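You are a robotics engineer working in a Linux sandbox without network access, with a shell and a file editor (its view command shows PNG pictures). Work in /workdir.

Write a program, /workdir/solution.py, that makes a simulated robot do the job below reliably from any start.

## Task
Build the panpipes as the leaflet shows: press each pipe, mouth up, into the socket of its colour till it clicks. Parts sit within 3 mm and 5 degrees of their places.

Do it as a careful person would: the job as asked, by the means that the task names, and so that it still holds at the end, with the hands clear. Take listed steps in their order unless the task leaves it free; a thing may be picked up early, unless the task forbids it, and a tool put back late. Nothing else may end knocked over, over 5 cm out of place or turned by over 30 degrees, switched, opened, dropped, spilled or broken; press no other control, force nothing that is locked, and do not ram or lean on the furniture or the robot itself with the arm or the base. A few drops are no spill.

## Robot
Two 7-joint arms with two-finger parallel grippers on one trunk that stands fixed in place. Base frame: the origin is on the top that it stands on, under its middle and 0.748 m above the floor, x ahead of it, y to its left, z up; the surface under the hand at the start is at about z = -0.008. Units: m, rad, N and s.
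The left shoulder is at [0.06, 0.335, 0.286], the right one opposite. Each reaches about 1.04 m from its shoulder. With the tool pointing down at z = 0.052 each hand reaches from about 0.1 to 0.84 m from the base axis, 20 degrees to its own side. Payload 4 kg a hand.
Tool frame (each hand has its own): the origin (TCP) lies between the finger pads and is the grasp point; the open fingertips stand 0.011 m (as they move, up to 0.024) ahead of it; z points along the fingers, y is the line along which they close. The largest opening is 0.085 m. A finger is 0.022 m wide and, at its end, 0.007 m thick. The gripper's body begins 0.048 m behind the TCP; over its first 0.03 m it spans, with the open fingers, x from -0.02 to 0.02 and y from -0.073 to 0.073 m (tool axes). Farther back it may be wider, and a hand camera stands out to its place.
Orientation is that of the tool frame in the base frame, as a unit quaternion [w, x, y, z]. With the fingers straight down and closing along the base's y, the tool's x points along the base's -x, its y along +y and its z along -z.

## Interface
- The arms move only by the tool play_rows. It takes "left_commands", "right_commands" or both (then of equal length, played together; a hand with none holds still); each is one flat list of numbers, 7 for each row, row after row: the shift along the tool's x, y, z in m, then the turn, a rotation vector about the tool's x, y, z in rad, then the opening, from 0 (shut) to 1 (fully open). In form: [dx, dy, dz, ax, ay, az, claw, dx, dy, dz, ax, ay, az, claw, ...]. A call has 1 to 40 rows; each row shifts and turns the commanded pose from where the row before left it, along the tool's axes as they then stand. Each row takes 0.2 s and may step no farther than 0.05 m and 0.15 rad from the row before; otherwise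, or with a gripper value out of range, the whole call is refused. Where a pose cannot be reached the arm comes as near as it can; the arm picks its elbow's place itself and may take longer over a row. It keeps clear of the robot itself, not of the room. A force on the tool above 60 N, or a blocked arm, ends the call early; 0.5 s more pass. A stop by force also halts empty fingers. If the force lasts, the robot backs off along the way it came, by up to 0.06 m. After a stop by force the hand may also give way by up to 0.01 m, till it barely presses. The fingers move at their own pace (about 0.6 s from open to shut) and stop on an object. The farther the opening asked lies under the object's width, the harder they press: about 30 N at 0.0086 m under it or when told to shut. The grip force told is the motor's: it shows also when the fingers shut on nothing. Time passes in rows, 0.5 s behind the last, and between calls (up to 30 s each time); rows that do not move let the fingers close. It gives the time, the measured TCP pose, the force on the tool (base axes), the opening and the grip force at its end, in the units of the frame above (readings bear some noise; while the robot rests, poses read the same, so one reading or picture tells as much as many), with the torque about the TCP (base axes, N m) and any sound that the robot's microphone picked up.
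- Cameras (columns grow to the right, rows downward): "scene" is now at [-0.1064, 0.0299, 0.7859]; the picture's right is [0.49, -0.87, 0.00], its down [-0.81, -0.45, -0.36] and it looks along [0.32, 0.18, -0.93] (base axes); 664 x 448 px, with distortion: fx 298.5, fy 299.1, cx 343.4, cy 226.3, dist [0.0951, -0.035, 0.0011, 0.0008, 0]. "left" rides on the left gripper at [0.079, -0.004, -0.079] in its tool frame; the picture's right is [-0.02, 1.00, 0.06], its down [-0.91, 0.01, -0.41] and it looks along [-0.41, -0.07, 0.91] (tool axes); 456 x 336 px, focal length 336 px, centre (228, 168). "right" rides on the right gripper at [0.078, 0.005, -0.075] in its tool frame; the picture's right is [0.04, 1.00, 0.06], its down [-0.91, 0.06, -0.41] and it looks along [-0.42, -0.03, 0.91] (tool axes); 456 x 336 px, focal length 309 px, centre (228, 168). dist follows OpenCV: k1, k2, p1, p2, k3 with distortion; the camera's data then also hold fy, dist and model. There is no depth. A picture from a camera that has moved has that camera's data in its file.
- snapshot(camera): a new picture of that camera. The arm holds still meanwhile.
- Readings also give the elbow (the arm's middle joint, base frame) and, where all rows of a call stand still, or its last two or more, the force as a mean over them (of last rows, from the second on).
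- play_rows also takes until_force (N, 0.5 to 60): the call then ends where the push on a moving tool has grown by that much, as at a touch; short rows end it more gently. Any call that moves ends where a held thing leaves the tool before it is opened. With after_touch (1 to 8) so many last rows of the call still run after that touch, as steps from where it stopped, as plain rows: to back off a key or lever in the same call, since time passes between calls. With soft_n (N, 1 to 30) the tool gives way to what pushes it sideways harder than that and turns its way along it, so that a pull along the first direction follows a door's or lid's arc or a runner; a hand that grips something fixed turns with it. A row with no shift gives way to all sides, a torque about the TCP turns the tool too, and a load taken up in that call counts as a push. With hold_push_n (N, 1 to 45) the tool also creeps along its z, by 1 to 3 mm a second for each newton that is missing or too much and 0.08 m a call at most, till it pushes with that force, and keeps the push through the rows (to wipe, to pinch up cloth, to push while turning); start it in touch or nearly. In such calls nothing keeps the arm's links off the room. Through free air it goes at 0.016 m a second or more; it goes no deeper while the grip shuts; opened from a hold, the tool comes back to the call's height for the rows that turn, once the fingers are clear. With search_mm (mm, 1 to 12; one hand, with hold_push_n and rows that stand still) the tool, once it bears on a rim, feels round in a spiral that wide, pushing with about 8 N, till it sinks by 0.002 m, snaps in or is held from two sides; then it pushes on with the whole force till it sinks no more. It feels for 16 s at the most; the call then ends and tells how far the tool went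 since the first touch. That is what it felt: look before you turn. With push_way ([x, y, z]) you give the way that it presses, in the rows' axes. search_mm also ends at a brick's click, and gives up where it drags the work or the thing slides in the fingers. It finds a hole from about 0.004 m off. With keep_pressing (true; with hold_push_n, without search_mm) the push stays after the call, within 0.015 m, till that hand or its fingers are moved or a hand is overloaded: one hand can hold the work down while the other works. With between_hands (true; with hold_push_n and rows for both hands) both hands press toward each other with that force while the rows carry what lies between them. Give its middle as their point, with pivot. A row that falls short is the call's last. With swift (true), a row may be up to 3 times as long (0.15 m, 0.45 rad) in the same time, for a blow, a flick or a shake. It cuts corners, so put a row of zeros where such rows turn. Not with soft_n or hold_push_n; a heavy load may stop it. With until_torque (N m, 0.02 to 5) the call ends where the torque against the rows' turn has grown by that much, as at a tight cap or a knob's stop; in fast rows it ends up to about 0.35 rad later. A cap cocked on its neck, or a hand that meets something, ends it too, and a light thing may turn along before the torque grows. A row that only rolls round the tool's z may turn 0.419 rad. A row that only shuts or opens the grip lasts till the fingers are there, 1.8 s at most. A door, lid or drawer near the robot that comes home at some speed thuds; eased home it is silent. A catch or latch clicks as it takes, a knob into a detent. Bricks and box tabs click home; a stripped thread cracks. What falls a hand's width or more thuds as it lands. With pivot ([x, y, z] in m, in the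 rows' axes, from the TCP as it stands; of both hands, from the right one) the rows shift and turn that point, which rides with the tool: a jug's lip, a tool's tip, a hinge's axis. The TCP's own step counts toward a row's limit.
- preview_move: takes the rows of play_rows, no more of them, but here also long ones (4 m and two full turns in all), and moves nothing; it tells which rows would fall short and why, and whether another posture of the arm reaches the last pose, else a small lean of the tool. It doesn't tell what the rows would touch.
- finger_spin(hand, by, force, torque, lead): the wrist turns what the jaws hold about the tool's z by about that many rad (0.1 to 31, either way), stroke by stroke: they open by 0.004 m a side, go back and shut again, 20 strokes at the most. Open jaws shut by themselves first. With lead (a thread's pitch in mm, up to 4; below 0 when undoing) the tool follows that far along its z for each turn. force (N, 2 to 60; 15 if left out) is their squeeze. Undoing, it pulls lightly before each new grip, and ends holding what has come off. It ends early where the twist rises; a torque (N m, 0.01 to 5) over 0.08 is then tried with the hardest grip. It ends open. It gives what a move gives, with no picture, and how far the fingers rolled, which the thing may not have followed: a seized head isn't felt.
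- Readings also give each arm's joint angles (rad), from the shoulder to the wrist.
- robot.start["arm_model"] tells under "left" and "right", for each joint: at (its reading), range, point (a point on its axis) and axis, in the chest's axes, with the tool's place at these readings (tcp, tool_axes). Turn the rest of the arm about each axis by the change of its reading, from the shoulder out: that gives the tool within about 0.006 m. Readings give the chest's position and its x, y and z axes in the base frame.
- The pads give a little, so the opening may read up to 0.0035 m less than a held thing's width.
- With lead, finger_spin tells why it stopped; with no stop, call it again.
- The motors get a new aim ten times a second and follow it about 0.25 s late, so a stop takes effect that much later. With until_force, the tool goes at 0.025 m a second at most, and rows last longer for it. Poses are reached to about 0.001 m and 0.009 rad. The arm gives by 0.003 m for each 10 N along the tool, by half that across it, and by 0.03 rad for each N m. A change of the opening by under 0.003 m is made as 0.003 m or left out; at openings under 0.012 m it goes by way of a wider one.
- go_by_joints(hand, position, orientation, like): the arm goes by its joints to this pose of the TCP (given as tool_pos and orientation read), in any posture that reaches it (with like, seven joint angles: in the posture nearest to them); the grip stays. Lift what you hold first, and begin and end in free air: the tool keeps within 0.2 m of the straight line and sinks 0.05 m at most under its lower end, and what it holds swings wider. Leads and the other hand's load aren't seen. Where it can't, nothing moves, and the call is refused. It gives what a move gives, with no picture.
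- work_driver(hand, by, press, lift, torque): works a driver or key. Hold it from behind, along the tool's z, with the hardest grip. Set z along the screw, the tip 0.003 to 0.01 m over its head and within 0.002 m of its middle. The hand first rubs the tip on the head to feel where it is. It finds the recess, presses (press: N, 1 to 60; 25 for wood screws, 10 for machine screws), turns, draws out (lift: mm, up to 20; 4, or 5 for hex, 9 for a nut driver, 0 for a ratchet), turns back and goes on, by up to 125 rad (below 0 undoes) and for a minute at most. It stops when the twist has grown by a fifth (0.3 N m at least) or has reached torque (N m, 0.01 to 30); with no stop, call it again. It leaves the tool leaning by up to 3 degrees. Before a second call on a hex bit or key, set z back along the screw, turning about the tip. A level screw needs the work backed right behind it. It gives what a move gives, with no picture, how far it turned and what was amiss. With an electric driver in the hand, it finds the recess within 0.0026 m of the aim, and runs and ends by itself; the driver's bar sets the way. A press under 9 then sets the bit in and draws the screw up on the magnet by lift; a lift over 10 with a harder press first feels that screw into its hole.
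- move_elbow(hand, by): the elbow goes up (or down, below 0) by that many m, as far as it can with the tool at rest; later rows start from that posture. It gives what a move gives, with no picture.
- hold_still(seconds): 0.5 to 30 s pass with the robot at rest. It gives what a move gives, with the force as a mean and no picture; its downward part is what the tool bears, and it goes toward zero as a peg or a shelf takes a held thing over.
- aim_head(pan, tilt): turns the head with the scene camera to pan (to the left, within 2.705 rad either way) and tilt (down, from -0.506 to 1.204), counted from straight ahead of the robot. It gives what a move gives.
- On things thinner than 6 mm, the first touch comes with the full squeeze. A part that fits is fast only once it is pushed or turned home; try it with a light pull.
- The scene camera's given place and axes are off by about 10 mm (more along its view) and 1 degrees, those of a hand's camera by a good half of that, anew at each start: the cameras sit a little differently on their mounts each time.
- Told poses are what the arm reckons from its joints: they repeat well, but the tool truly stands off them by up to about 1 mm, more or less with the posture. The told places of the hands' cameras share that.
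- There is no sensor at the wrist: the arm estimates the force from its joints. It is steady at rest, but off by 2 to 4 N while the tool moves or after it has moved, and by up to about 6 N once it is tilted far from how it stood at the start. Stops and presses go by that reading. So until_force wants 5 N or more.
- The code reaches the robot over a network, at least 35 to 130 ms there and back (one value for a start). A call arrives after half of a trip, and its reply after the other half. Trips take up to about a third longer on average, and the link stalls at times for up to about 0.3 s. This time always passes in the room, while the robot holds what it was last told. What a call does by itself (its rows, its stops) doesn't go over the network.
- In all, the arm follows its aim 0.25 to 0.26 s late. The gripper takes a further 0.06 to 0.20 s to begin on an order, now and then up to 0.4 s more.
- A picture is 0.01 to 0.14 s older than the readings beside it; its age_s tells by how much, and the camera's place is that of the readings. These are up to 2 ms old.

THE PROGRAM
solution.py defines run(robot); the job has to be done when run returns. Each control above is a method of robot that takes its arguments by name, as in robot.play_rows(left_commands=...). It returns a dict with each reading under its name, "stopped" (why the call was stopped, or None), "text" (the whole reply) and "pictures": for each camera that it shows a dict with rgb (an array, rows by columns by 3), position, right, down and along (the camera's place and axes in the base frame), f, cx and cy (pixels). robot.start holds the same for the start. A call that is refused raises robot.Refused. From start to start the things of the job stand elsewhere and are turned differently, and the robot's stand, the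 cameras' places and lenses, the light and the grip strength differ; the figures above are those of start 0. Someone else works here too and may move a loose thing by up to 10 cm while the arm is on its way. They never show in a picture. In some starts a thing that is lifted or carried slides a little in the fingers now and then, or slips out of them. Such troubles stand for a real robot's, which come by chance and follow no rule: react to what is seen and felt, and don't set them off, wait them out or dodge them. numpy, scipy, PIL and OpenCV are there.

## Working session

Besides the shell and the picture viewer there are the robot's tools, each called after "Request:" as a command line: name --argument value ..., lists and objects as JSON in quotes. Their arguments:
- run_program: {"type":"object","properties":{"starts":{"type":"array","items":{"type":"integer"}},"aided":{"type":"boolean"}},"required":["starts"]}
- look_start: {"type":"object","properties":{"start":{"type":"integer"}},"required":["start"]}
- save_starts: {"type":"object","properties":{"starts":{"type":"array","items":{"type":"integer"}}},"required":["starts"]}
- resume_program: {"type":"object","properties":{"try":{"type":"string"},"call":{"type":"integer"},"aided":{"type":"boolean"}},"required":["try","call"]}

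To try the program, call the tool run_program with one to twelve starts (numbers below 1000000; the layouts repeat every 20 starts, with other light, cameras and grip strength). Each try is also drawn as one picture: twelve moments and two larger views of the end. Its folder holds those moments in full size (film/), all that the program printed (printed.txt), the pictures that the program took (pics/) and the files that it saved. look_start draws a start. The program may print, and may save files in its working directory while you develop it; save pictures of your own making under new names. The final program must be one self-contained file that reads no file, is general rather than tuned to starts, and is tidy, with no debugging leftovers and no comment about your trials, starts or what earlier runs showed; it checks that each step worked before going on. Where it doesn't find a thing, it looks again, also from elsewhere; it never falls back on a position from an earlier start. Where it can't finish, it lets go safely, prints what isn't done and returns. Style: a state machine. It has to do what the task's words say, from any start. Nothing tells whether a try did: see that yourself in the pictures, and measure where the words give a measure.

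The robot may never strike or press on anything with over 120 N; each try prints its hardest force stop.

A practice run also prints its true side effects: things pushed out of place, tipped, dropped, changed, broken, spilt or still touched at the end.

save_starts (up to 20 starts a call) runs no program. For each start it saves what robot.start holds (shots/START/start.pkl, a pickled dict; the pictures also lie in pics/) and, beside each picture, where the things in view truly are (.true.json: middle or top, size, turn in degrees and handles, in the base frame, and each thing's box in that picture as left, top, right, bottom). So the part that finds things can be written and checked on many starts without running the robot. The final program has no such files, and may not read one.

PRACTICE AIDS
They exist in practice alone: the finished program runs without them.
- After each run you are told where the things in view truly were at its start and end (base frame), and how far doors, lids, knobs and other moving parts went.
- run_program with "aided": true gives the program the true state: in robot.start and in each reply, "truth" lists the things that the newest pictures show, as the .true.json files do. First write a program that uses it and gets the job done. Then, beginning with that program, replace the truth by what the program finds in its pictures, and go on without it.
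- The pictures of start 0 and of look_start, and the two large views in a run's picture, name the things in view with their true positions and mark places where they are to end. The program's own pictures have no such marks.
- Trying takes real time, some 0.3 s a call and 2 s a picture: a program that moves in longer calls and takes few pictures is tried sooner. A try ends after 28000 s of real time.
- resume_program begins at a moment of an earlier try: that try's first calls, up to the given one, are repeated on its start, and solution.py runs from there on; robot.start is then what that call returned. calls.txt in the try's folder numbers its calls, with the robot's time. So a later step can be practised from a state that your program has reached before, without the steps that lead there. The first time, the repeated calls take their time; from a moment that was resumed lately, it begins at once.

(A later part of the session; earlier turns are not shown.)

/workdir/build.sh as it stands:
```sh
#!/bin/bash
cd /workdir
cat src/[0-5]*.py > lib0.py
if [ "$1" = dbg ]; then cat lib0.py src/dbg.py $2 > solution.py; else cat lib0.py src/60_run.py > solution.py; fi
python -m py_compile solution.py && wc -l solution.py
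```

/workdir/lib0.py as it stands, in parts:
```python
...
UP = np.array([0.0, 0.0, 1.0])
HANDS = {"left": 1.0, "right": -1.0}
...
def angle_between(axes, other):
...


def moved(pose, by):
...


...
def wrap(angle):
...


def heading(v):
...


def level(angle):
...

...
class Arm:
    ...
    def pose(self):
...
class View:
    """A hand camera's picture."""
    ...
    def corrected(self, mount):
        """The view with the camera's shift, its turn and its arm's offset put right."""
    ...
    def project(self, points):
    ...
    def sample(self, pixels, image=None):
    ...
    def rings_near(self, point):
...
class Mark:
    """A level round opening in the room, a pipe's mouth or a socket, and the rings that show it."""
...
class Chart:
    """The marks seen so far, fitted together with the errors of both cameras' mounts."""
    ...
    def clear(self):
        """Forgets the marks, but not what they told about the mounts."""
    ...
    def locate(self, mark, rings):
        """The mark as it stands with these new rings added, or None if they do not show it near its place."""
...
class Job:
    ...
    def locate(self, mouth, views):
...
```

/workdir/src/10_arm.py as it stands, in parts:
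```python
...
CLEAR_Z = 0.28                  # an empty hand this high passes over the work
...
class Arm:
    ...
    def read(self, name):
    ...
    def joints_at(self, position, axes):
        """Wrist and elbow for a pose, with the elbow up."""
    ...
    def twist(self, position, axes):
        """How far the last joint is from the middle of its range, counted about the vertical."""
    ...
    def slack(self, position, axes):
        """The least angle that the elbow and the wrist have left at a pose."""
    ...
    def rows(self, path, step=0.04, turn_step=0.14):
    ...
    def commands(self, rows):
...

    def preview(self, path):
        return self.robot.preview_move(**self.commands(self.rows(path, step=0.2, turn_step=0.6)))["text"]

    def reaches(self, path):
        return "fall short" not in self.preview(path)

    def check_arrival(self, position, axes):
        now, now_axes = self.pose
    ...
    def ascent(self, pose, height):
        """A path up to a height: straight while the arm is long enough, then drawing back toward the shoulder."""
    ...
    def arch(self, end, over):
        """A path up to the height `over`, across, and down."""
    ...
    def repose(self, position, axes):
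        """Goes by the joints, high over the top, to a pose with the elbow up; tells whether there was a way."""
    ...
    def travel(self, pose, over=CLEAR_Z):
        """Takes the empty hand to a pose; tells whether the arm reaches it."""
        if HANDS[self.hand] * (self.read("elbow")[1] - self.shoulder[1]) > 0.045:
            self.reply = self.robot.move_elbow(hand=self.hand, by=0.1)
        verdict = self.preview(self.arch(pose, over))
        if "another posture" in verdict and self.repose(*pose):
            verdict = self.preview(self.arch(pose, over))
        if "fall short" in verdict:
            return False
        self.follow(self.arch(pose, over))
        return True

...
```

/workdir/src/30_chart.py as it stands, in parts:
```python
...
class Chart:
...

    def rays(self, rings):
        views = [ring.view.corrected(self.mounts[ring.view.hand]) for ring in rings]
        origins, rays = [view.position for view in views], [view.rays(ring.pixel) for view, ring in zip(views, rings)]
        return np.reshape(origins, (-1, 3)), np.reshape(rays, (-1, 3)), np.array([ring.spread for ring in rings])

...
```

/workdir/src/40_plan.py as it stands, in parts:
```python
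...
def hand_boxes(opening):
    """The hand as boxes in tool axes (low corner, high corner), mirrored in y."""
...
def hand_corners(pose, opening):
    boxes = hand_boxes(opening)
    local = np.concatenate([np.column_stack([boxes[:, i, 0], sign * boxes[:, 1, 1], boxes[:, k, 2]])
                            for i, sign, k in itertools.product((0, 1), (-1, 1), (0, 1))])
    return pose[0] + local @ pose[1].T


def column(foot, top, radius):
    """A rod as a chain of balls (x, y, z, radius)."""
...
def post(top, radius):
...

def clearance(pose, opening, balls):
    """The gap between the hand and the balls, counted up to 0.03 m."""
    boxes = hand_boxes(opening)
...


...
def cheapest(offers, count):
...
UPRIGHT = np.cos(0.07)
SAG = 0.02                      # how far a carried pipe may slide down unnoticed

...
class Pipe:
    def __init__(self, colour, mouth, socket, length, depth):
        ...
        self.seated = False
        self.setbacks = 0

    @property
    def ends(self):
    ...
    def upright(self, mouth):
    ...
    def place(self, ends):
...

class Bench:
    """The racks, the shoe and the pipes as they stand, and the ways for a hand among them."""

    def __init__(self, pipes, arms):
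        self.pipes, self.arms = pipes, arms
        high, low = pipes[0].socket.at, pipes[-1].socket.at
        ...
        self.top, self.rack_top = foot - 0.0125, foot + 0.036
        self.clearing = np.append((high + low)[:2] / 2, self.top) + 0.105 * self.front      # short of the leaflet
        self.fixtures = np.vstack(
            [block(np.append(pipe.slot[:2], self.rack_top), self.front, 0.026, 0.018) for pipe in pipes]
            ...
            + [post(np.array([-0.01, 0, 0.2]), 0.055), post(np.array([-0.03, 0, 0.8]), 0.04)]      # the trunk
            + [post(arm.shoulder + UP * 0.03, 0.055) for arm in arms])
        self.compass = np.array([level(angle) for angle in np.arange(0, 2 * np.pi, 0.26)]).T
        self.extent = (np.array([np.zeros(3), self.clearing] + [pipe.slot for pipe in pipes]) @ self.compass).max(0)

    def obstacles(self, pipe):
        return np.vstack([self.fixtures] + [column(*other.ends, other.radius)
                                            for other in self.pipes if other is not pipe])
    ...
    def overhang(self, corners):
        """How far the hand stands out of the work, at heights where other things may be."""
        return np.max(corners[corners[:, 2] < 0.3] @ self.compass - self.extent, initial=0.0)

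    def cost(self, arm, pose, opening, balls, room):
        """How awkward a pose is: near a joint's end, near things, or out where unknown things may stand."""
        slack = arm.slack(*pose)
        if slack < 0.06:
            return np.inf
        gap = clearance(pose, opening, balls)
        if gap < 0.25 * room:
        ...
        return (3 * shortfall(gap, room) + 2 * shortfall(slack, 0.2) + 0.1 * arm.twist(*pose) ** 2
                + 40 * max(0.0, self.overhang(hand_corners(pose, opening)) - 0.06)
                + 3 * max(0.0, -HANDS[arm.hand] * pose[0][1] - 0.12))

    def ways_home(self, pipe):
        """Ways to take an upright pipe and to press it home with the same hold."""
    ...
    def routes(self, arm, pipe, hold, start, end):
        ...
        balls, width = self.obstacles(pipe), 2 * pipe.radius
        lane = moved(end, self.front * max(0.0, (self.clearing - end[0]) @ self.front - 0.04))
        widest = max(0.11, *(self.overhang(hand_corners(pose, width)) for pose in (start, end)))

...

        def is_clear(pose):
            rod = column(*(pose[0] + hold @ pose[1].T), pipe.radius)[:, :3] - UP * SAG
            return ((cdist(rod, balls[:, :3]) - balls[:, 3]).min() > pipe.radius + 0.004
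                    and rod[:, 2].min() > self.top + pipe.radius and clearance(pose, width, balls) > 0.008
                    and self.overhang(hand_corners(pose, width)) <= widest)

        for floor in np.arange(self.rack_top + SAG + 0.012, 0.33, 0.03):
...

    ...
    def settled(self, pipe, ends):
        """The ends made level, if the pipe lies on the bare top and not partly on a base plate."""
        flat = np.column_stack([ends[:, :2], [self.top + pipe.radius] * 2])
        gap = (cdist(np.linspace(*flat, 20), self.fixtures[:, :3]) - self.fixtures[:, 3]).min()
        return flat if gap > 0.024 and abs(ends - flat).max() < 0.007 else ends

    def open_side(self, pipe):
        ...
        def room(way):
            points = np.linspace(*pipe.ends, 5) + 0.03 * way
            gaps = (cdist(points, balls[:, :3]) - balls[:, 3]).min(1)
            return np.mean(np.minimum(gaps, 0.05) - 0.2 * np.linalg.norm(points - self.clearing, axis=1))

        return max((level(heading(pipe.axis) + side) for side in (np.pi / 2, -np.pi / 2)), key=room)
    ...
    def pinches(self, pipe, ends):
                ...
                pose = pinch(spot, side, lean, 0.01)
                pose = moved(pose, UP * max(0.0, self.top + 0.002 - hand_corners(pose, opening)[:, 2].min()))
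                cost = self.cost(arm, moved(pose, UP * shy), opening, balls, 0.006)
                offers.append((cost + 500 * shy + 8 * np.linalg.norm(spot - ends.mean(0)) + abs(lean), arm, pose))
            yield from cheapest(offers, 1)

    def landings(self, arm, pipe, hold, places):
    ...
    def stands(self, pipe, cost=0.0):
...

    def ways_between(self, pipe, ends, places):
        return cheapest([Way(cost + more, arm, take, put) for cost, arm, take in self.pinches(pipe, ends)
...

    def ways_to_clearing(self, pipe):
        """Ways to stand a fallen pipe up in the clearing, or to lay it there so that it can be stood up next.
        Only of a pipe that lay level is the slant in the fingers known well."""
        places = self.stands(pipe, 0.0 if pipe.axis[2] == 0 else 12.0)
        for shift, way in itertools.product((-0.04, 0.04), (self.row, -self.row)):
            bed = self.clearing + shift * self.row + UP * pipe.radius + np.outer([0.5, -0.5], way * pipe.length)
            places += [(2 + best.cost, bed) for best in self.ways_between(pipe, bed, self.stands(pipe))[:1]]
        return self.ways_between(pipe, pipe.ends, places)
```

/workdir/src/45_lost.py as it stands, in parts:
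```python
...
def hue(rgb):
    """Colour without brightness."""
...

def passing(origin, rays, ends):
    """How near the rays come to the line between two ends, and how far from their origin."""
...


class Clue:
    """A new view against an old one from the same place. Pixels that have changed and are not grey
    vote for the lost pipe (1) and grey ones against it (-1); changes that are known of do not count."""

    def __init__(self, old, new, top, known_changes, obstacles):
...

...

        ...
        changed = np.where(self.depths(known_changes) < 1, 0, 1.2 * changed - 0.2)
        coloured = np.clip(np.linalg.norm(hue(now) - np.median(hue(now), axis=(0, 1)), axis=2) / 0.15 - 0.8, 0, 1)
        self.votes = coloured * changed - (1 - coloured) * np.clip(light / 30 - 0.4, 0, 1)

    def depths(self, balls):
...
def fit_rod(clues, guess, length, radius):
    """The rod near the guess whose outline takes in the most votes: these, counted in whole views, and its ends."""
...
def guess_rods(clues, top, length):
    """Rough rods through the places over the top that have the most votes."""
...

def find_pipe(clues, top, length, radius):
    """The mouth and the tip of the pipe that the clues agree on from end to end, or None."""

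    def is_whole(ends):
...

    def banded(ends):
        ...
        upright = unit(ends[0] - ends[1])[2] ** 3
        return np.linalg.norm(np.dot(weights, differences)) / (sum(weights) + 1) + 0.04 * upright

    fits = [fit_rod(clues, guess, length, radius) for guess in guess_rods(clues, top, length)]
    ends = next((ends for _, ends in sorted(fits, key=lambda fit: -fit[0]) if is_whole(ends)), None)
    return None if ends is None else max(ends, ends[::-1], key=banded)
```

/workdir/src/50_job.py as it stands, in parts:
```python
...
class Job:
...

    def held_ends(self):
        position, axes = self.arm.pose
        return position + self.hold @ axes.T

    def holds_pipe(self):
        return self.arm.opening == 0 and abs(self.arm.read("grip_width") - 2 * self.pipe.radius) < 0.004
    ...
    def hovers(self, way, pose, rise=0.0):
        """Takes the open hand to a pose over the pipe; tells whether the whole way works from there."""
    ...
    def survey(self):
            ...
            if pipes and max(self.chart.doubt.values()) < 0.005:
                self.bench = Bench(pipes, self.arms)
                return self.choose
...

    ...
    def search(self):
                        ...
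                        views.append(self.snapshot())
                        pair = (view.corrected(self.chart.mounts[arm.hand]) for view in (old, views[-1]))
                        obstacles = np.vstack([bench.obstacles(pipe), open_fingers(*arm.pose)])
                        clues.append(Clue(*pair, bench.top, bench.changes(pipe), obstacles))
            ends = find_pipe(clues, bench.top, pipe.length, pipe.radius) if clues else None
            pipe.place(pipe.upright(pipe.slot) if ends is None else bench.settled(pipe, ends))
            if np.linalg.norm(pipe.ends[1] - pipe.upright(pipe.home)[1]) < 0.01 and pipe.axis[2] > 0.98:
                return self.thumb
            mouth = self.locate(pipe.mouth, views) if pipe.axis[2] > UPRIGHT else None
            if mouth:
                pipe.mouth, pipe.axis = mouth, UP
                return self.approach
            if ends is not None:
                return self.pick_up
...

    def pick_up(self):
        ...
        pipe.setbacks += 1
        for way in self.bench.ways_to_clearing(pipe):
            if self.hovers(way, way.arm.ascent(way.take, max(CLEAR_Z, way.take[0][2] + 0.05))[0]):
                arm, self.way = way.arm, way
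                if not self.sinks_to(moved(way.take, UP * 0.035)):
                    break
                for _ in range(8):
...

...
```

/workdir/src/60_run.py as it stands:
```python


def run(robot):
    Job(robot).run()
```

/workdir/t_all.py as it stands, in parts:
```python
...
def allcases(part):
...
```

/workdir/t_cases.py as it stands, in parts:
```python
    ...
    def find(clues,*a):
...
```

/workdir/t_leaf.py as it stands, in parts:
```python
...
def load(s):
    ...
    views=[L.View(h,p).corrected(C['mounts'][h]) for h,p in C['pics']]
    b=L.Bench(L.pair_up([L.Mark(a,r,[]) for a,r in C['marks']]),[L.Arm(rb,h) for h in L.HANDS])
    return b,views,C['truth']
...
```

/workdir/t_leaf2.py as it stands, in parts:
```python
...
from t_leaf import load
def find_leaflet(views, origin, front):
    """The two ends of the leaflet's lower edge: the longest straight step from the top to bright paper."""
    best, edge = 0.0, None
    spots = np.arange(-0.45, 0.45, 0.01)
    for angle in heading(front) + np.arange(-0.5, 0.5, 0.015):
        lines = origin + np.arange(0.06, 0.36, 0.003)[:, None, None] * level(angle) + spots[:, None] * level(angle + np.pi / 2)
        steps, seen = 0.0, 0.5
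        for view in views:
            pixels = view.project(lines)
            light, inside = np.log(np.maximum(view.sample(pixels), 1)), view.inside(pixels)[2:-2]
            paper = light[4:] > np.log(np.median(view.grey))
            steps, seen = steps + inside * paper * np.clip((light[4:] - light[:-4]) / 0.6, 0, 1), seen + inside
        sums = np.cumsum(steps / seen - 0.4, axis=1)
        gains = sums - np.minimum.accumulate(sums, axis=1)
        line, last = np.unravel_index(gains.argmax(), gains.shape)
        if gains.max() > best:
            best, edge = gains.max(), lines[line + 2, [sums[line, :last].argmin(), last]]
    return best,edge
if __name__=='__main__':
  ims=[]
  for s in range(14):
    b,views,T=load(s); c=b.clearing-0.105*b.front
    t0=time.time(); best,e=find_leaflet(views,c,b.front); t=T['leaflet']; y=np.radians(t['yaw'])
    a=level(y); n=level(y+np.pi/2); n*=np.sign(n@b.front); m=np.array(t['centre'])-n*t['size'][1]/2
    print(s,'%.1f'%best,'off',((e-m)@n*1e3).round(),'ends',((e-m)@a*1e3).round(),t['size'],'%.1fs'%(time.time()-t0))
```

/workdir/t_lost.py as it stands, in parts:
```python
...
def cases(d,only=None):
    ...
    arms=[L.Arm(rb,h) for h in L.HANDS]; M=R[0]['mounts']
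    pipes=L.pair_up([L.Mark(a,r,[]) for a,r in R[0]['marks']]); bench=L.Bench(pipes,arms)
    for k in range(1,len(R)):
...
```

```bash
cd /workdir && cp -r src /tmp/src_014 && python - <<'E'
import re
def sub(path,a,b):
    s=open(path).read(); assert s.count(a)==1,(path,a,s.count(a)); open(path,'w').write(s.replace(a,b))
sub('src/10_arm.py','''        """Takes the empty hand to a pose; tells whether the arm reaches it."""
        if HANDS[self.hand] * (self.read("elbow")[1] - self.shoulder[1]) > 0.045:
            self.reply = self.robot.move_elbow(hand=self.hand, by=0.1)
        verdict = self.preview(self.arch(pose, over))
        if "another posture" in verdict and self.repose(*pose):
            verdict = self.preview(self.arch(pose, over))
        if "fall short" in verdict:
            return False
''','''        """Takes the empty hand to a pose; tells whether the arm reaches it. Wide turns in rows swing the elbow out."""
        astray = np.linalg.norm(self.read("elbow") - self.joints_at(*self.aim)[1]) > 0.07
        wide = abs(self.twist(*pose) - self.twist(*self.aim)) > 0.9
        if astray or wide or not self.reaches(self.arch(pose, over)):
            self.repose(*pose)
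        if not self.reaches(self.arch(pose, over)):
            return False
''')
sub('src/10_arm.py','''    def preview(self, path):
        return self.robot.preview_move(**self.commands(self.rows(path, step=0.2, turn_step=0.6)))["text"]

    def reaches(self, path):
        return "fall short" not in self.preview(path)
''','''    def reaches(self, path):
        preview = self.robot.preview_move(**self.commands(self.rows(path, step=0.2, turn_step=0.6)))
        return "fall short" not in preview["text"]
''')
p='src/40_plan.py'
sub(p,'''    boxes = hand_boxes(opening)
    local = np.concatenate([np.column_stack([boxes[:, i, 0], sign * boxes[:, 1, 1], boxes[:, k, 2]])
                            for i, sign, k in itertools.product((0, 1), (-1, 1), (0, 1))])
''','''    """The corners of each of the hand's boxes."""
    boxes = hand_boxes(opening)
    local = np.stack([np.column_stack([boxes[:, i, 0], sign * boxes[:, 1, 1], boxes[:, k, 2]])
                      for i, sign, k in itertools.product((0, 1), (-1, 1), (0, 1))], axis=1)
''')
sub(p,'''class Bench:
    """The racks, the shoe and the pipes as they stand, and the ways for a hand among them."""

    def __init__(self, pipes, arms):
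''','''def find_leaflet(views, origin, front):
    """The leaflet as balls. Its lower edge is the longest straight step from the top to bright paper."""
    edges = []
    for ahead in map(level, heading(front) + np.arange(-0.5, 0.5, 0.015)):
        lines = origin + np.mgrid[0.06:0.36:0.003, -0.45:0.45:0.01].transpose(1, 2, 0) @ [ahead, np.cross(UP, ahead)]
        steps, seen = 0.0, 0.5
        for view in views:
            pixels = view.project(lines)
            light, inside = np.log((abs(view.sample(pixels)) + 1) / view.grey.mean()), view.inside(pixels[2:-2])
            steps += inside * (light[4:] > 0) * np.clip((light[4:] - light[:-4]) / 0.6, 0, 1)
            seen += inside
        sums = np.cumsum(steps / seen - 0.4, axis=1)
        gains = sums - np.minimum.accumulate(sums, axis=1)
        line, last = np.unravel_index(gains.argmax(), gains.shape)
        edges.append((gains.max(), lines[line + 2, [sums[line, :last + 1].argmin(), last]], ahead))
    gain, ends, ahead = max(edges, key=lambda edge: edge[0])
    slope = np.linalg.norm(ends[0] - ends[1]) * (LEAFLET_DEPTH * ahead + LEAFLET_HEIGHT * UP)
    return [column(foot, foot + slope, 0.012) for foot in np.linspace(*ends, 30) + 0.007 * ahead if gain > 5]


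class Bench:
    """The racks, the shoe, the leaflet and the pipes as they stand, and the ways for a hand among them."""

    def __init__(self, pipes, arms, views):
''')
sub(p,'''        self.clearing = np.append((high + low)[:2] / 2, self.top) + 0.105 * self.front      # short of the leaflet
''','''        self.shoe = np.append((high + low)[:2] / 2, self.top)
''')
sub(p,'''            + [post(arm.shoulder + UP * 0.03, 0.055) for arm in arms])
''','''            + [post(arm.shoulder + UP * 0.03, 0.055) for arm in arms]
            + find_leaflet(views, self.shoe, self.front))
        spots = self.shoe + np.mgrid[0.09:0.125:0.005, -0.04:0.05:0.02].reshape(2, -1).T @ [self.front, self.row]
        room = np.minimum(gaps_to(spots + UP * 0.05, self.fixtures), 0.09) - 0.05 * cdist(spots, [self.shoe])[:, 0]
        self.clearing = spots[room.argmax()]        # where fallen pipes are put right
''')
sub(p,'''def clearance(pose, opening, balls):''','''def gaps_to(points, balls):
    return (cdist(points, balls[:, :3]) - balls[:, 3]).min(1)


def clearance(pose, opening, balls):''')
sub(p,'''SAG = 0.02 ''','''LEAFLET_DEPTH, LEAFLET_HEIGHT = 0.45, 0.62      # against its width
SAG = 0.02 ''')
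sub(p,'corners[corners[:, 2] < 0.3]','corners[corners[..., 2] < 0.3]')
sub(p,'''        slack = arm.slack(*pose)
        if slack < 0.06:
            return np.inf
''','''        slack, corners = arm.slack(*pose), hand_corners(pose, opening)
        if slack < 0.06 or arm.slack(*arm.ascent(pose, CLEAR_Z)[-1]) < 0 or corners[1:, :, 2].min() < self.top + 0.005:
            return np.inf
''')
sub(p,'''self.overhang(hand_corners(pose, opening)) - 0.06)
                + 3 * max(0.0, -HANDS''','''self.overhang(corners) - 0.06) + 3 * max(0.0, -HANDS''')
sub(p,'(self.clearing - end[0]) @ self.front - 0.04))','(self.shoe - end[0]) @ self.front + 0.065))')
sub(p,'''            return ((cdist(rod, balls[:, :3]) - balls[:, 3]).min() > pipe.radius + 0.004
                    and rod[:, 2].min() > self.top + pipe.radius and clearance(pose, width, balls) > 0.008
                    and self.overhang(hand_corners(pose, width)) <= widest)
''','''            return (gaps_to(rod, balls).min() > pipe.radius + 0.004 and rod[:, 2].min() > self.top + pipe.radius
                    and clearance(pose, width, balls) > 0.008 and self.overhang(hand_corners(pose, width)) <= widest)
''')
sub(p,'''        gap = (cdist(np.linspace(*flat, 20), self.fixtures[:, :3]) - self.fixtures[:, 3]).min()
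''','''        gap = gaps_to(np.linspace(*flat, 20), self.fixtures).min()
''')
sub(p,'''            gaps = (cdist(points, balls[:, :3]) - balls[:, 3]).min(1)
            return np.mean(np.minimum(gaps, 0.05) - 0.2 * np.linalg.norm(points - self.clearing, axis=1))
''','''            return np.minimum(gaps_to(points, balls), 0.05).mean() - 0.2 * cdist(points, [self.clearing]).mean()
''')
sub(p,'hand_corners(pose, opening)[:, 2].min()))','hand_corners(pose, opening)[0, :, 2].min()))')
sub('src/50_job.py','Bench(pipes, self.arms)','Bench(pipes, self.arms, [self.chart.correct(view) for _, _, view in self.stations])')
sub('src/50_job.py','''                        pair = (view.corrected(self.chart.mounts[arm.hand]) for view in (old, views[-1]))
''','''                        pair = self.chart.correct(old), self.chart.correct(views[-1])
''')
sub('src/30_chart.py','''    def rays(self, rings):
        views = [ring.view.corrected(self.mounts[ring.view.hand]) for ring in rings]
''','''    def correct(self, view):
        return view.corrected(self.mounts[view.hand])

    def rays(self, rings):
        views = [self.correct(ring.view) for ring in rings]
''')
sub('t_leaf.py','for h in L.HANDS])','for h in L.HANDS],views)')
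sub('t_lost.py','L.Bench(pipes,arms)',"L.Bench(pipes,arms,[L.View(v['hand'],v).corrected(M[v['hand']]) for v in R[0]['views'] if v])")
E
./build.sh; cat > t_ways2.py <<'E'
import sys,time,numpy as np,lib0 as L
from t_leaf import load
def d(w,b): 
    A=w.take[1]; return '%.1f%s%+.0f'%(w.cost,w.arm.hand[0],np.degrees(np.arcsin(-A[2,0])))
for s in range(int(sys.argv[1]),14,2):
    t0=time.time(); b,views,T=load(s); o=[]
    c=b.clearing-b.shoe
    for i,p in enumerate(b.pipes):
        w=b.ways_home(p); x=d(w[0],b)+'/%d'%len(w) if w else 'NONE'
        if i in(0,6):
            p.place(p.upright(b.clearing+L.UP*p.length)); w=b.ways_home(p); x+=' [home '+(d(w[0],b) if w else 'NONE')
            for sh in (-0.04,0.04):
                for way in (b.row,-b.row):
                    bed=b.clearing+sh*b.row+L.UP*p.radius+np.outer([.5,-.5],way*p.length); w=b.ways_between(p,bed,b.stands(p)); x+=' '+(d(w[0],b) if w else '-')
            x+=']'
        o.append(x); p.place(p.upright(p.home))
    print(s,'clr %.3f %.2f'%(c@b.front,c@b.row),' '.join(o),'%.0fs'%(time.time()-t0),flush=True)
E
export OMP_NUM_THREADS=1; python t_ways2.py 0 >/tmp/a0 & python t_ways2.py 1 > /tmp/a1; wait; cat /tmp/a0 /tmp/a1
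```

```text
1334 solution.py
0 clr 0.110 0.04 1.2r+22/12 [home 0.0l-0 1.8r+40 1.7r-40 - 1.7r-50] 0.9r-0/12 1.5r+7/10 0.8r-0/12 1.5r+22/6 0.0r-0/12 0.6l-0/12 [home 0.0l-0 2.1r+40 1.7r-40 5.2r-40 1.7r-50] 7s
2 clr 0.115 0.00 1.2r+30/12 [home 0.0r-0 1.8l-40 2.5l+40 3.2l+40 2.1l+40] 0.6r-0/12 0.1l-0/12 0.1l-0/12 0.6r-0/12 0.3r+7/12 0.4l-0/12 [home 0.0r-0 1.8l-40 2.5r+40 3.2l+40 1.7r+40] 7s
4 clr 0.115 0.00 0.8l-0/12 [home 0.0l-0 1.7r+40 4.7r+40 5.3r+40 1.7r-40] 0.6r-0/12 0.7r-0/12 0.2l-0/12 0.1r-0/12 0.4r-0/12 0.3l-0/12 [home 0.0l-0 1.6r+40 2.1r-40 3.1r+40 1.6r+40] 7s
6 clr 0.090 0.04 0.5l+7/12 [home 0.0r-0 - 7.5l+40 - -] 0.2l-0/12 0.6l-0/12 0.3r+7/12 0.3r-0/12 0.1l-0/12 0.5l-0/12 [home 0.0r-0 - 7.6l+40 - -] 9s
8 clr 0.115 -0.00 0.8r+22/12 [home 0.0r-0 1.7l-40 2.1l+40 2.9l+40 1.8l+40] 0.4l-0/12 0.9r-0/12 0.1l-0/12 0.5r-0/12 0.0r-0/12 0.5l-0/12 [home 0.0r-0 1.7l-40 2.3l+40 3.0l+40 1.7l+40] 7s
10 clr 0.100 0.04 1.6r+38/12 [home 0.0r-0 3.0l+40 2.4r+40 - 1.8l-40] 0.0l-0/12 0.1l-0/12 0.1l-0/12 0.6r-0/12 0.4l-0/12 0.3r+7/12 [home 0.0r-0 1.7l-40 1.8r-40 - 1.5l-40] 9s
12 clr 0.115 0.00 1.6l-22/12 [home 0.0r-0 1.8l+40 3.7r+40 3.8l+40 2.1r+40] 0.6r-0/12 0.7r-0/12 0.5l-0/12 1.0l-0/12 0.6r+15/12 0.3l-0/12 [home 0.0r-0 1.7l+40 2.6r-40 2.5l-40 1.8r+40] 6s
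1 clr 0.100 0.02 0.8r-0/12 [home 0.0l-0 2.7r+40 2.8r+40 - 1.7r-50] 0.7r-0/12 0.5r-0/12 0.4l-0/12 0.7r-0/12 0.0r-0/12 0.3l-0/12 [home 0.0l-0 1.6r+40 2.4r-40 8.9r+40 1.7r+40] 9s
3 clr 0.110 0.04 1.3r+38/12 [home 0.0r-0 1.8l-40 1.9r+40 - 1.7l-40] 0.0l-0/12 0.3l-0/12 0.6l-0/12 0.1l-0/12 0.5r+7/12 0.2r-0/12 [home 0.0r-0 1.8l-40 1.7l+40 - 1.6l-40] 9s
5 clr 0.115 -0.00 1.3r+30/12 [home 0.0l-0 1.7r+40 4.6r+40 5.1r+40 1.7r+40] 0.6r-0/12 0.9r-0/12 0.7r-0/12 0.6r-0/12 0.0r-0/12 0.3l-0/12 [home 0.0l-0 1.6r+40 2.1r-40 3.3r+40 1.7r+40] 7s
7 clr 0.100 0.04 0.8r+15/12 [home 0.0l-0 6.0l+40 4.4l-40 - 2.2l-50] 1.4l-0/12 0.8r-0/12 0.3l+7/12 0.4r-0/12 0.0r-0/12 0.5l-0/12 [home 0.0r-0 1.8l-40 2.3l+40 12.7r+40 1.8l+40] 10s
9 clr 0.115 0.00 1.1r+30/12 [home 0.0l-0 2.1r-40 5.6r+40 3.3l+40 1.8r-50] 0.9l-0/12 0.8r-0/12 0.8r-0/12 0.8r-0/12 0.1r-0/12 0.4l-0/12 [home 0.0l-0 1.6r+40 8.9r+40 3.1r+40 1.6r+40] 7s
11 clr 0.115 -0.00 0.9r+22/12 [home 0.2r-0 2.2l+40 3.3l+40 3.6l+40 2.1r-40] 0.9r-0/12 0.8r-0/12 0.3l-0/12 0.5r-0/12 0.0r-0/12 0.5l-0/12 [home 0.2r-0 2.0l+40 2.8l+40 3.0l+40 1.9r-40] 7s
13 clr 0.115 -0.00 0.7r+15/12 [home 0.2r-0 2.7l+40 - 4.6l+40 -] 1.0r-0/10 1.9r+22/5 1.2r-7/12 0.7l-0/12 0.3r-0/12 0.4r-0/12 [home 0.4r-0 2.2l+40 - 3.2l+40 -] 6s
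```

```bash
cd /workdir && cat > /tmp/ed.py <<'E'
def sub(path,a,b):
    s=open(path).read(); assert s.count(a)==1,(path,a,s.count(a)); open(path,'w').write(s.replace(a,b))
E
cp /tmp/ed.py ed.py; python - <<'E'
from ed import sub
p='src/40_plan.py'
sub(p,'''        places = self.stands(pipe, 0.0 if pipe.axis[2] == 0 else 12.0)
        for shift, way in itertools.product((-0.04, 0.04), (self.row, -self.row)):
            bed = self.clearing + shift * self.row + UP * pipe.radius + np.outer([0.5, -0.5], way * pipe.length)
            places += [(2 + best.cost, bed) for best in self.ways_between(pipe, bed, self.stands(pipe))[:1]]
        return self.ways_between(pipe, pipe.ends, places)
''','''        return self.ways_between(pipe, pipe.ends, self.stands(pipe, 12.0 if pipe.axis[2] else 0.0) + self.beds(pipe))
''')
sub(p,'''    def ways_between(self, pipe, ends, places):''','''    def beds(self, pipe):
        """Places to lay a pipe, by how well it can be stood up from them."""
        offers = []
        for shift, skew, about in itertools.product((-0.05, 0.0, 0.05), (-0.3, 0.0, 0.3), (0, np.pi)):
            span = pipe.length * level(heading(self.row) + skew + about)
            bed = self.clearing + shift * self.row + UP * pipe.radius + np.outer([0.5, -0.5], span)
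            if gaps_to(bed, self.fixtures).min() > 0.035:
                offers += [(2 + way.cost, bed) for way in self.ways_between(pipe, bed, self.stands(pipe))[:1]]
        return cheapest(offers, 8)

    def ways_between(self, pipe, ends, places):''')
E
./build.sh; cat > t_ways2.py <<'E'
import sys,time,numpy as np,lib0 as L
from t_leaf import load
for s in range(int(sys.argv[1]),14,2):
    b,views,T=load(s); o=[]; t0=time.time()
    for i,p in enumerate(b.pipes):
        if i in(0,6): o.append(' '.join('%.1f(%+.0f,%+.0f)'%(c-2,100*(e.mean(0)-b.clearing)@b.row,np.degrees(L.wrap(L.heading(e[0]-e[1])-L.heading(b.row)))) for c,e in b.beds(p)[:6]))
        p.place(p.upright(p.home))
    print(s,' || '.join(o),'%.0fs'%(time.time()-t0),flush=True)
E
export OMP_NUM_THREADS=1; python t_ways2.py 0 >/tmp/a0 & python t_ways2.py 1 > /tmp/a1; wait; cat /tmp/a0 /tmp/a1
```

```text
1340 solution.py
0 1.7(+5,-180) 1.7(-0,-180) 1.7(-5,-163) 1.8(-5,+0) 1.8(-5,-180) 1.9(+0,+163) || 1.7(-0,-180) 1.7(-5,+0) 1.8(-5,-180) 1.8(-5,-163) 1.9(-0,-163) 2.5(-0,+163) 11s
2 1.6(+0,-17) 1.6(-5,-17) 1.7(-5,+0) 1.9(+5,-163) 2.1(+0,-180) 2.1(+0,-163) || 1.6(-0,-17) 1.6(-5,-17) 1.7(+0,-180) 1.7(+0,-163) 1.7(+5,-163) 1.7(-5,+0) 13s
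4 1.6(-0,-163) 1.7(+5,-163) 1.7(-0,-180) 1.7(-5,+0) 1.7(+5,-180) 1.7(+0,-17) || 1.6(+0,-163) 1.6(-5,+0) 1.6(+5,-163) 1.6(+5,-180) 1.6(+0,-180) 1.7(+0,-17) 14s
6 2.6(+5,+163) 7.2(-5,-180) || 5.9(-0,-180) 6.2(+0,+17) 6.6(-5,-180) 10s
8 1.6(-5,-17) 1.7(-5,+0) 1.7(+0,-17) 1.7(+0,-163) 1.7(+5,-163) 1.8(+0,-180) || 1.6(-0,-163) 1.6(+5,-163) 1.7(-5,-17) 1.7(+0,-180) 1.7(+5,-180) 1.7(-5,+0) 13s
10 1.8(+5,-180) 1.8(+0,-180) 1.9(+5,+163) 3.0(-5,-163) 4.4(-5,+17) 4.8(+0,+17) || 1.5(-5,+0) 1.6(-0,-180) 1.8(-5,-180) 2.5(-0,+0) 2.5(-5,-163) 2.6(+0,-163) 10s
12 1.7(-5,-17) 1.8(-5,+0) 1.8(-0,-17) 2.0(-0,-163) 2.0(+5,-163) 2.1(+0,+0) || 1.7(-5,-17) 1.7(-0,-163) 1.7(-5,+0) 1.8(-0,-17) 1.8(+5,-180) 1.8(-0,-180) 11s
1 1.7(+5,-180) 2.7(-5,+0) 2.7(+0,-180) 2.9(-0,+163) 2.9(+5,+163) 2.9(-5,-180) || 1.6(-5,+0) 1.7(+5,-180) 1.7(+0,-180) 1.9(+5,+163) 2.4(+0,+163) 2.4(-5,-180) 16s
3 1.7(-5,+0) 1.7(-5,-163) 1.7(+5,-180) 1.7(+0,-180) 2.0(-5,-180) 2.2(+5,+163) || 1.6(-5,+0) 1.6(-5,-163) 1.6(+0,-180) 1.9(+0,-163) 1.9(-5,-180) 2.0(+0,+0) 10s
5 1.6(+0,-163) 1.6(+5,-163) 1.7(-5,+0) 1.7(-0,-180) 1.7(+5,-180) 2.0(-5,-17) || 1.6(-0,-163) 1.6(+5,-163) 1.6(-5,+0) 1.7(+5,-180) 1.7(-0,-180) 1.9(-5,-17) 14s
7 2.1(+5,-180) 2.3(+0,-180) 3.4(-5,+0) 4.5(-5,-180) 4.9(+5,+163) 7.9(-5,-163) || 2.0(+0,-180) 3.7(+0,+0) 3.9(-5,+17) 4.2(-5,-163) 4.4(+0,-163) 4.6(+0,+17) 12s
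9 1.7(+5,-180) 1.7(+5,-163) 1.9(+0,-163) 2.0(+0,-180) 2.0(-5,-17) 2.0(-5,+0) || 1.6(-5,+0) 1.6(+0,-163) 1.6(+5,-180) 1.6(+0,-180) 1.6(+5,-163) 1.7(+0,-17) 13s
11 1.7(+0,-163) 1.7(+5,-163) 1.8(-5,-17) 1.9(+0,-17) 2.1(+5,-180) 2.1(-5,-0) || 1.6(+0,-163) 1.6(+5,-163) 1.7(-5,-17) 1.7(+0,-17) 2.0(+5,-180) 2.0(-5,+0) 13s
13 2.4(+0,-17) 2.5(+5,-163) 2.7(-5,-0) 2.8(-5,-17) 2.9(+0,-0) 3.5(+5,+163) || 1.7(+5,-163) 1.8(+0,-17) 2.0(-5,-17) 2.1(-5,+0) 2.4(+0,+0) 2.6(+5,-17) 12s
```

```bash
cd /workdir && python - <<'E'
from ed import sub
p='src/45_lost.py'
sub(p,'''def passing(origin''','''def colourful(rgb):
    """From 0 for the picture's prevailing grey to 1 for a plain colour."""
    return np.clip(np.linalg.norm(hue(rgb) - np.median(hue(rgb), axis=(0, 1)), axis=2) / 0.15 - 0.8, 0, 1)


def passing(origin''')
sub(p,'''    """A new view against an old one from the same place. Pixels that have changed and are not grey
    vote for the lost pipe (1) and grey ones against it (-1); changes that are known of do not count."""
''','''    """A new view against an old one from the same place. Pixels that have changed and are not grey vote for
    the lost pipe (1; half that on wood, where shadows come and go) and grey ones against it (-1).
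    Changes that are known of do not count."""
''')
sub(p,'''        coloured = np.clip(np.linalg.norm(hue(now) - np.median(hue(now), axis=(0, 1)), axis=2) / 0.15 - 0.8, 0, 1)
        self.votes = coloured * changed - (1 - coloured) * np.clip(light / 30 - 0.4, 0, 1)
''','''        self.votes = (colourful(now) * (1 - 0.5 * colourful(before)) * changed
                      - (1 - colourful(now)) * np.clip(light / 30 - 0.4, 0, 1))
''')
sub(p,'''def find_pipe(clues, top, length, radius):
    """The mouth and the tip of the pipe that the clues agree on from end to end, or None."""
''','''def find_pipe(clues, top, length, radius, least):
    """The mouth and the tip of the banded rod that at least so many whole views agree on, or None."""
''')
sub(p,'''    fits = [fit_rod(clues, guess, length, radius) for guess in guess_rods(clues, top, length)]
    ends = next((ends for _, ends in sorted(fits, key=lambda fit: -fit[0]) if is_whole(ends)), None)
    return None if ends is None else max(ends, ends[::-1], key=banded)
''','''    finds = [(least, None)]
    for guess in guess_rods(clues, top, length):
        votes, ends = fit_rod(clues, guess, length, radius)
        ends = max(ends, ends[::-1], key=banded)
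        finds.append((votes * is_whole(ends) * min(1.0, banded(ends) / 0.2), ends))
    return max(finds, key=lambda find: find[0])[1]
''')
p='src/50_job.py'
sub(p,'find_pipe(clues, bench.top, pipe.length, pipe.radius) if','find_pipe(clues, bench.top, pipe.length, pipe.radius, 3 if near else 1) if')
sub(p,'''        for way in self.bench.ways_to_clearing(pipe):
            if self.hovers(way, way.arm.ascent(way.take, max(CLEAR_Z, way.take[0][2] + 0.05))[0]):
                arm, self.way = way.arm, way
''','''        for way in self.bench.ways_to_clearing(pipe):
            if self.hovers(way, way.arm.ascent(way.take, max(CLEAR_Z, way.take[0][2] + 0.05))[0]):
                arm, self.way = way.arm, way
                pipe.tried.append(way.take)
''')
p='src/40_plan.py'
sub(p,'''        self.setbacks = 0
''','''        self.setbacks = 0
        self.tried = []                                         # the poses in which a hand has failed to pick it up
''')
sub(p,'''                cost = self.cost(arm, moved(pose, UP * shy), opening, balls, 0.006)
''','''                cost = self.cost(arm, moved(pose, UP * shy), opening, balls, 0.006)
                cost += 4 * sum(np.linalg.norm(at - pose[0]) < 0.015 and angle_between(axes, pose[1]) < 0.15
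                                for at, axes in pipe.tried)
''')
sub('src/50_job.py','''        position, axes = self.arm.pose
        self.hold = (self.pipe.ends - position) @ axes * [1, 0, 1]
''','''        position, axes = self.arm.pose
        self.hold = (self.pipe.ends - position) @ axes * [1, 0, 1]
        self.pipe.tried.clear()
''')
E
./build.sh; export OMP_NUM_THREADS=1; python t_all.py 0 >/tmp/a0 & python t_all.py 1 > /tmp/a1; wait; cat /tmp/a0 /tmp/a1 | cut -c1-150
```

```text
1354 solution.py
start13 1 purple 28 tilt 74 T s14.3 W b1.17/0.17 e2 | T s11.1 W b1.17/0.16 e2 | T s11.6 W b1.17/0.16 e2 | T s9.6 W b1.17/0.16 e2
start13 2 blue 28 tilt 90 T s18.9 W b1.59/0.02 e4 | T s16.7 W b1.60/0.02 e4 | T s14.7 W b1.60/0.02 e4 | T s10.2 W b1.61/0.02 e4
start13 3 teal 28 tilt 90 F s17.1 W b0.62/0.03 e83 | F s17.3 W b0.26/0.03 e84 | F s14.3 W b0.82/0.03 e82 | T s16.3 W b1.57/0.05 e3 | T s14.4 W b1.57/0
start13 4 yellow 28 tilt 90 T s18.3 W b0.34/0.00 e1 | T s16.2 W b0.34/0.00 e1 | T s14.3 W b0.34/0.00 e1
start13 5 orange 28 tilt 90 T s18.5 W b0.55/0.02 e2 | T s20.7 W b0.55/0.02 e2 | T s16.6 W b0.55/0.02 e2 | T s14.9 W b0.55/0.01 e2
start13 6 red 28 tilt 109 T s15.6 W b0.82/0.01 e1 | T s10.1 W b0.64/0.01 e4 | T s13.1 W b0.82/0.01 e1 | T s13.8 W b0.81/0.01 e1
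_start8 1 purple 28 tilt 90 T s23.6 W b1.37/0.11 e1 | T s21.1 W b1.38/0.11 e1 | T s20.1 W b1.37/0.11 e1 | T s18.6 W b1.37/0.12 e1
_start8 2 blue 28 tilt 90 T s14.1 W b1.56/0.05 e1 | T s8.4 W b1.56/0.06 e1 | T s12.3 W b1.56/0.05 e1
_start8 3 teal 28 tilt 90 T s22.5 W b1.62/0.02 e1 | T s20.4 W b1.62/0.02 e1 | T s18.3 W b1.62/0.02 e1 | T s8.5 W b1.56/0.05 e3
_start8 4 yellow 28 tilt 90 T s22.4 W b0.46/0.03 e1 | T s19.7 W b0.46/0.03 e1 | T s15.6 W b0.45/0.03 e2 | T s18.3 W b0.46/0.03 e2
_start8 5 orange 28 tilt 94 T s18.8 W b0.86/0.07 e1 | T s18.8 W b0.86/0.07 e1 | T s16.4 W b0.86/0.07 e1 | T s21.2 W b0.86/0.07 e1 | T s16.4 W b0.86/0.
_start8 6 red 28 tilt 0 T s3.8 W b0.21/0.18 e2 | T s4.5 W b0.21/0.19 e2 | T s1.6 W b0.17/0.09 e4 | T s3.2 W b0.19/0.16 e2
014_start12 0 teal 19 tilt 0 T s4.8 W b0.98/0.00 e3 | T s4.3 W b1.02/0.00 e3
014_start4 0 purple 18 tilt 90 T s12.0 W b0.97/0.02 e1 | T s10.6 W b0.97/0.02 e1 | T s9.5 W b0.97/0.01 e1 | T s7.8 W b1.00/0.01 e1
014_start4 2 purple 18 tilt 90 T s21.6 W b1.09/0.00 e1 | T s19.1 W b1.09/0.00 e1 | T s16.8 W b1.09/0.00 e1
014_start4 4 purple 18 tilt 0 T s7.6 W b0.93/0.08 e3
014_start4 6 green 14 tilt 0 T s5.0 W b0.54/0.10 e2 | T s6.0 W b0.52/0.09 e2
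014_start6 0 purple 20 tilt 90 T s15.3 W b1.07/0.16 e3 | T s13.3 W b1.07/0.16 e3 | T s12.7 W b1.08/0.16 e3 | T s11.4 W b1.07/0.16 e3
014_start6 2 purple 19 tilt 90 T s22.6 W b1.20/0.06 e1 | T s20.2 W b1.20/0.06 e1 | T s17.3 W b1.20/0.06 e1 | T s11.4 W b1.20/0.06 e1
_start5 1 purple 28 tilt 90 T s21.6 W b0.88/0.02 e3 | T s19.1 W b0.88/0.02 e3 | T s16.9 W b0.88/0.02 e3
_start5 2 blue 28 tilt 90 T s19.0 W b1.11/0.01 e3 | T s16.9 W b1.11/0.02 e3 | T s14.9 W b1.12/0.01 e3
_start5 3 teal 28 tilt 95 F s12.0 W b0.86/0.01 e50 | T s14.3 W b1.07/0.04 e2 | T s17.5 W b1.06/0.03 e2 | F s10.0 W b0.01/0.00 e32 | F s10.6 W b0.86/0.
_start5 4 green 28 tilt 0 T s6.3 W b0.43/0.03 e1 | T s5.3 W b0.44/0.03 e1 | T s6.1 W b0.42/0.03 e1
_start5 5 yellow 28 tilt 90 T s18.2 W b0.15/0.01 e2 | T s16.1 W b0.15/0.01 e2 | T s14.3 W b0.15/0.01 e2
_start5 6 orange 28 tilt 0 F s4.4 W b0.36/0.05 e12 | F s4.2 W b0.35/0.04 e12 | F s4.9 W b0.41/0.05 e14
_start9 1 purple 28 tilt 90 T s21.6 W b1.13/0.03 e2 | T s19.3 W b1.13/0.03 e2 | T s17.5 W b1.13/0.03 e2
_start9 2 blue 28 tilt 0 
_start9 3 teal 28 tilt 90 F s15.5 W b1.10/0.01 e46 | F s13.9 W b1.09/0.01 e46 | T s12.9 W b1.26/0.02 e1 | T s11.0 W b1.25/0.02 e1 | T s8.2 W b1.26/0.0
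_start9 4 green 28 tilt 90 T s18.6 W b0.58/0.03 e2 | T s19.5 W b0.58/0.03 e2 | T s16.7 W b0.58/0.03 e2 | T s14.4 W b0.58/0.03 e2
_start9 5 yellow 28 tilt 90 T s16.5 W b0.22/0.02 e2 | T s14.6 W b0.22/0.02 e2 | T s13.0 W b0.22/0.02 e2
_start9 6 red 28 tilt 90 T s19.8 W b0.70/0.00 e2 | T s17.7 W b0.70/0.00 e2 | F s12.3 W b0.62/0.00 e150 | F s11.5 W b0.62/0.00 e150 | F s11.0 W b0.62/0
014_start4 1 purple 18 tilt 90 T s21.6 W b1.09/0.01 e1 | T s19.1 W b1.09/0.01 e1 | T s16.8 W b1.08/0.01 e1
014_start4 3 purple 18 tilt 90 T s22.4 W b1.04/0.04 e2 | T s19.8 W b1.04/0.04 e2 | T s17.4 W b1.04/0.04 e2
014_start4 5 green 19 tilt 0 T s7.4 W b0.48/0.14 e3 | F s4.7 W b0.06/0.02 e119 | F s4.0 W b0.06/0.02 e117
014_start6 1 purple 17 tilt 90 T s14.9 W b1.07/0.11 e3 | T s13.0 W b1.07/0.11 e3 | T s13.1 W b1.09/0.12 e3
```

```bash
cd /workdir && python - <<'E'
from ed import sub
sub('src/45_lost.py','+ 0.04 * upright','+ 0.1 * upright')
sub('src/40_plan.py','''        """The ends made level, if the pipe lies on the bare top and not partly on a base plate."""
        flat = np.column_stack([ends[:, :2], [self.top + pipe.radius] * 2])
        gap = gaps_to(np.linspace(*flat, 20), self.fixtures).min()
        return flat if gap > 0.024 and abs(ends - flat).max() < 0.007 else ends
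''','''        """The ends made upright if the pipe stands free, or level if it lies on the top, clear of the base plates."""
        upright = pipe.upright(np.append(ends.mean(0)[:2], self.top + 0.002 + pipe.length))
        flat = np.column_stack([ends[:, :2], [self.top + pipe.radius] * 2])
        gap = gaps_to(np.linspace(*flat, 20), self.fixtures).min()
        if gap > 0.005 and np.all(abs(ends - upright) < [0.007, 0.007, 0.025]):
            return upright
        return flat if gap > 0.024 and abs(ends - flat).max() < 0.007 else ends
''')
E
./build.sh; cat > t_all2.py <<'E'
import sys,numpy as np,lib0 as L
from t_all import allcases
for name,pipe,b,cl,t in allcases(int(sys.argv[1])):
    if t['tilt']>10: continue
    e=L.find_pipe(cl,b.top,pipe.length,pipe.radius,1)
    s=pipe.upright(pipe.slot) if e is None else b.settled(pipe,e); pipe.place(s); ch=L.Chart()
    m=ch.locate(pipe.mouth,[r for c in cl for r in c.view.rings_near(pipe.mouth.at)])
    tr=np.append(t['centre'][:2],t['foot_top_z'][1])
    print(name,pipe.colour,None if e is None else ((e[0]-tr)*1e3).round(1),((s[0]-tr)*1e3).round(1),m and ((m.at-tr)*1e3).round(1),m and len(m.rings),flush=True)
E
export OMP_NUM_THREADS=1; python t_all2.py 0 >/tmp/a0 & python t_all2.py 1 > /tmp/a1; wait; cat /tmp/a0 /tmp/a1 | cut -c1-150
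```

```text
1357 solution.py
_start8 6 red [-0.4  1.6 -1.6] [0.5 1.3 0.2] [-0.4  1.1 -0.5] 5
014_start12 0 teal [-0.9 -0.5  3.2] [ 0.2 -1.4  2. ] [ 0.  -0.6  0.3] 18
014_start4 4 purple [ 0.  -0.8  2.5] [ 0.6 -1.   1.7] [ 0.3 -0.9  0.4] 16
014_start4 6 green [-1.1 -0.2  2.6] [-0.  -0.3  1.6] [-0.3 -0.2  0.1] 12
_start5 4 green [-0.1  0.7  1. ] [ 0.2 -0.7 -7.4] [ 0.4 -0.3 -0.8] 13
_start5 6 orange [ 0.4  0.8 13.5] [ 0.4  0.8 13.5] None None
_start9 2 blue None [ 0.2 -1.1  0.3] [-0.2  0.5  0.1] 7
014_start4 5 green [-0.9 -0.2  3.3] [ 0.1 -0.3  1.6] [-0.1 -0.3  0.4] 19
```

```bash
cd /workdir && OMP_NUM_THREADS=1 python - <<'E'
import numpy as np,cv2,lib0 as L,t_lost
ims=[]
for k,pipe,b,cl,t,R in t_lost.cases('runs/013_start5',(4,6)):
    c=np.array(t['centre']); print(k,t,'top',b.top,'rel',(c-b.shoe)@b.front,(c-b.shoe)@b.row,'slot',pipe.slot,'gap',L.gaps_to(np.array([[*c[:2],b.top+0.01]]),b.fixtures))
    row=[]
    for q in cl:
        p=q.view.project(c)
        if q.view.inside(p,60): x,y=p.astype(int); row.append(cv2.resize(q.view.rgb[y-60:y+60,x-60:x+60],None,fx=2,fy=2))
    ims.append(np.hstack(row[:12:2][:5]))
cv2.imwrite('/tmp/m.png',np.vstack(ims)[...,::-1])
E
```

```text
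4 {'name': 'green banded pipe', 'centre': [0.214, 0.109, 0.075], 'size': [0.018, 0.018, 0.135], 'yaw': -24.0, 'tilt': 0, 'foot_top_z': [0.007, 0.142]} top -0.0032479241020761523 rel 0.02740545408826512 -0.10429380798082423 slot [0.158 0.209 0.145] gap [0.019]
6 {'name': 'orange banded pipe', 'centre': [0.197, 0.044, 0.124], 'size': [0.02, 0.02, 0.159], 'yaw': -13.0, 'tilt': 0, 'foot_top_z': [0.045, 0.204]} top -0.0032479241020761523 rel -0.00045918411545793083 -0.04315820511493587 slot [ 0.283 -0.197  0.169] gap [-0.005][ WARN:0@9.840] global loadsave.cpp:1063 imwrite_ Unsupported depth image for selected encoder is fallbacked to CV_8U.
```

View /tmp/m.png

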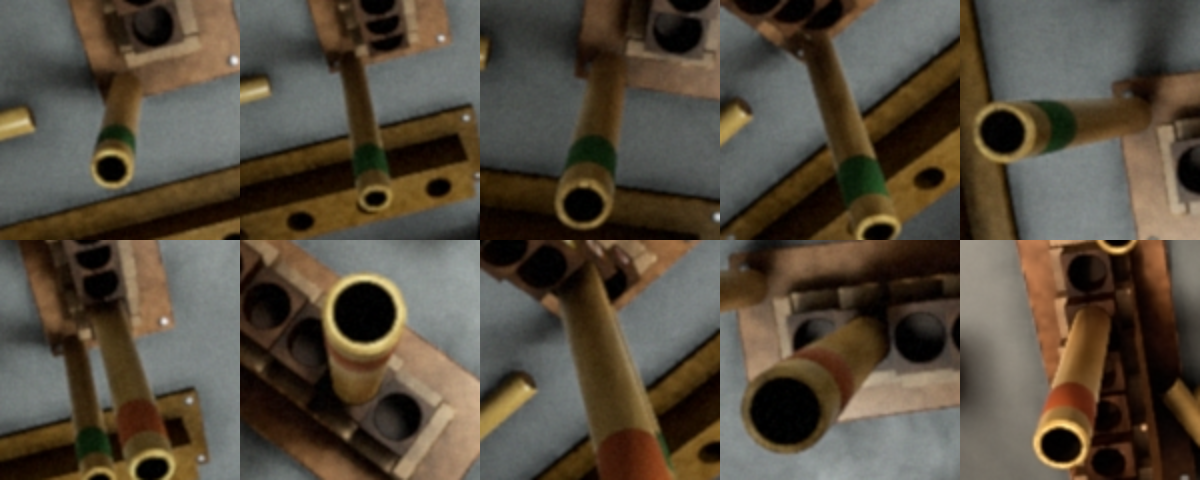

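```bash
cd /workdir && python - <<'E'
from ed import sub
sub('src/40_plan.py','''        """The ends made upright if the pipe stands free, or level if it lies on the top, clear of the base plates."""
        upright = pipe.upright(np.append(ends.mean(0)[:2], self.top + 0.002 + pipe.length))
''','''        """The ends made level, if the pipe lies on the bare top and not partly on a base plate."""
''')
sub('src/40_plan.py','''        if gap > 0.005 and np.all(abs(ends - upright) < [0.007, 0.007, 0.025]):
            return upright
''','')
p='src/50_job.py'
sub(p,'''            if np.linalg.norm(pipe.ends[1] - pipe.upright(pipe.home)[1]) < 0.01 and pipe.axis[2] > 0.98:
                return self.thumb
            mouth = self.locate(pipe.mouth, views) if pipe.axis[2] > UPRIGHT else None
            if mouth:
                pipe.mouth, pipe.axis = mouth, UP
                return self.approach
''','''            standing = pipe.axis[2] > UPRIGHT and self.finds_mouth(views)
            if np.linalg.norm(pipe.ends[1] - pipe.upright(pipe.home)[1]) < 0.008 and pipe.axis[2] > 0.98:
                return self.thumb
            if standing:
                return self.approach
''')
sub(p,'''    def held_ends(self):''','''    def finds_mouth(self, views):
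        """Places an upright pipe by its mouth; its outline tells its height only roughly."""
        for rise in (0.0, -0.008, 0.008, -0.016):
            mouth = self.locate(Mark(self.pipe.mouth.at + UP * rise, self.pipe.mouth.radius, []), views)
            if mouth and len(mouth.rings) > 2:
                self.pipe.mouth, self.pipe.axis = mouth, UP
                return True
        return False

    def held_ends(self):''')
E
./build.sh dbg src/x_drop2.py; awk 'length>120{print FILENAME": "FNR}' src/[0-6]*.py
```

```text
1424 solution.py
```

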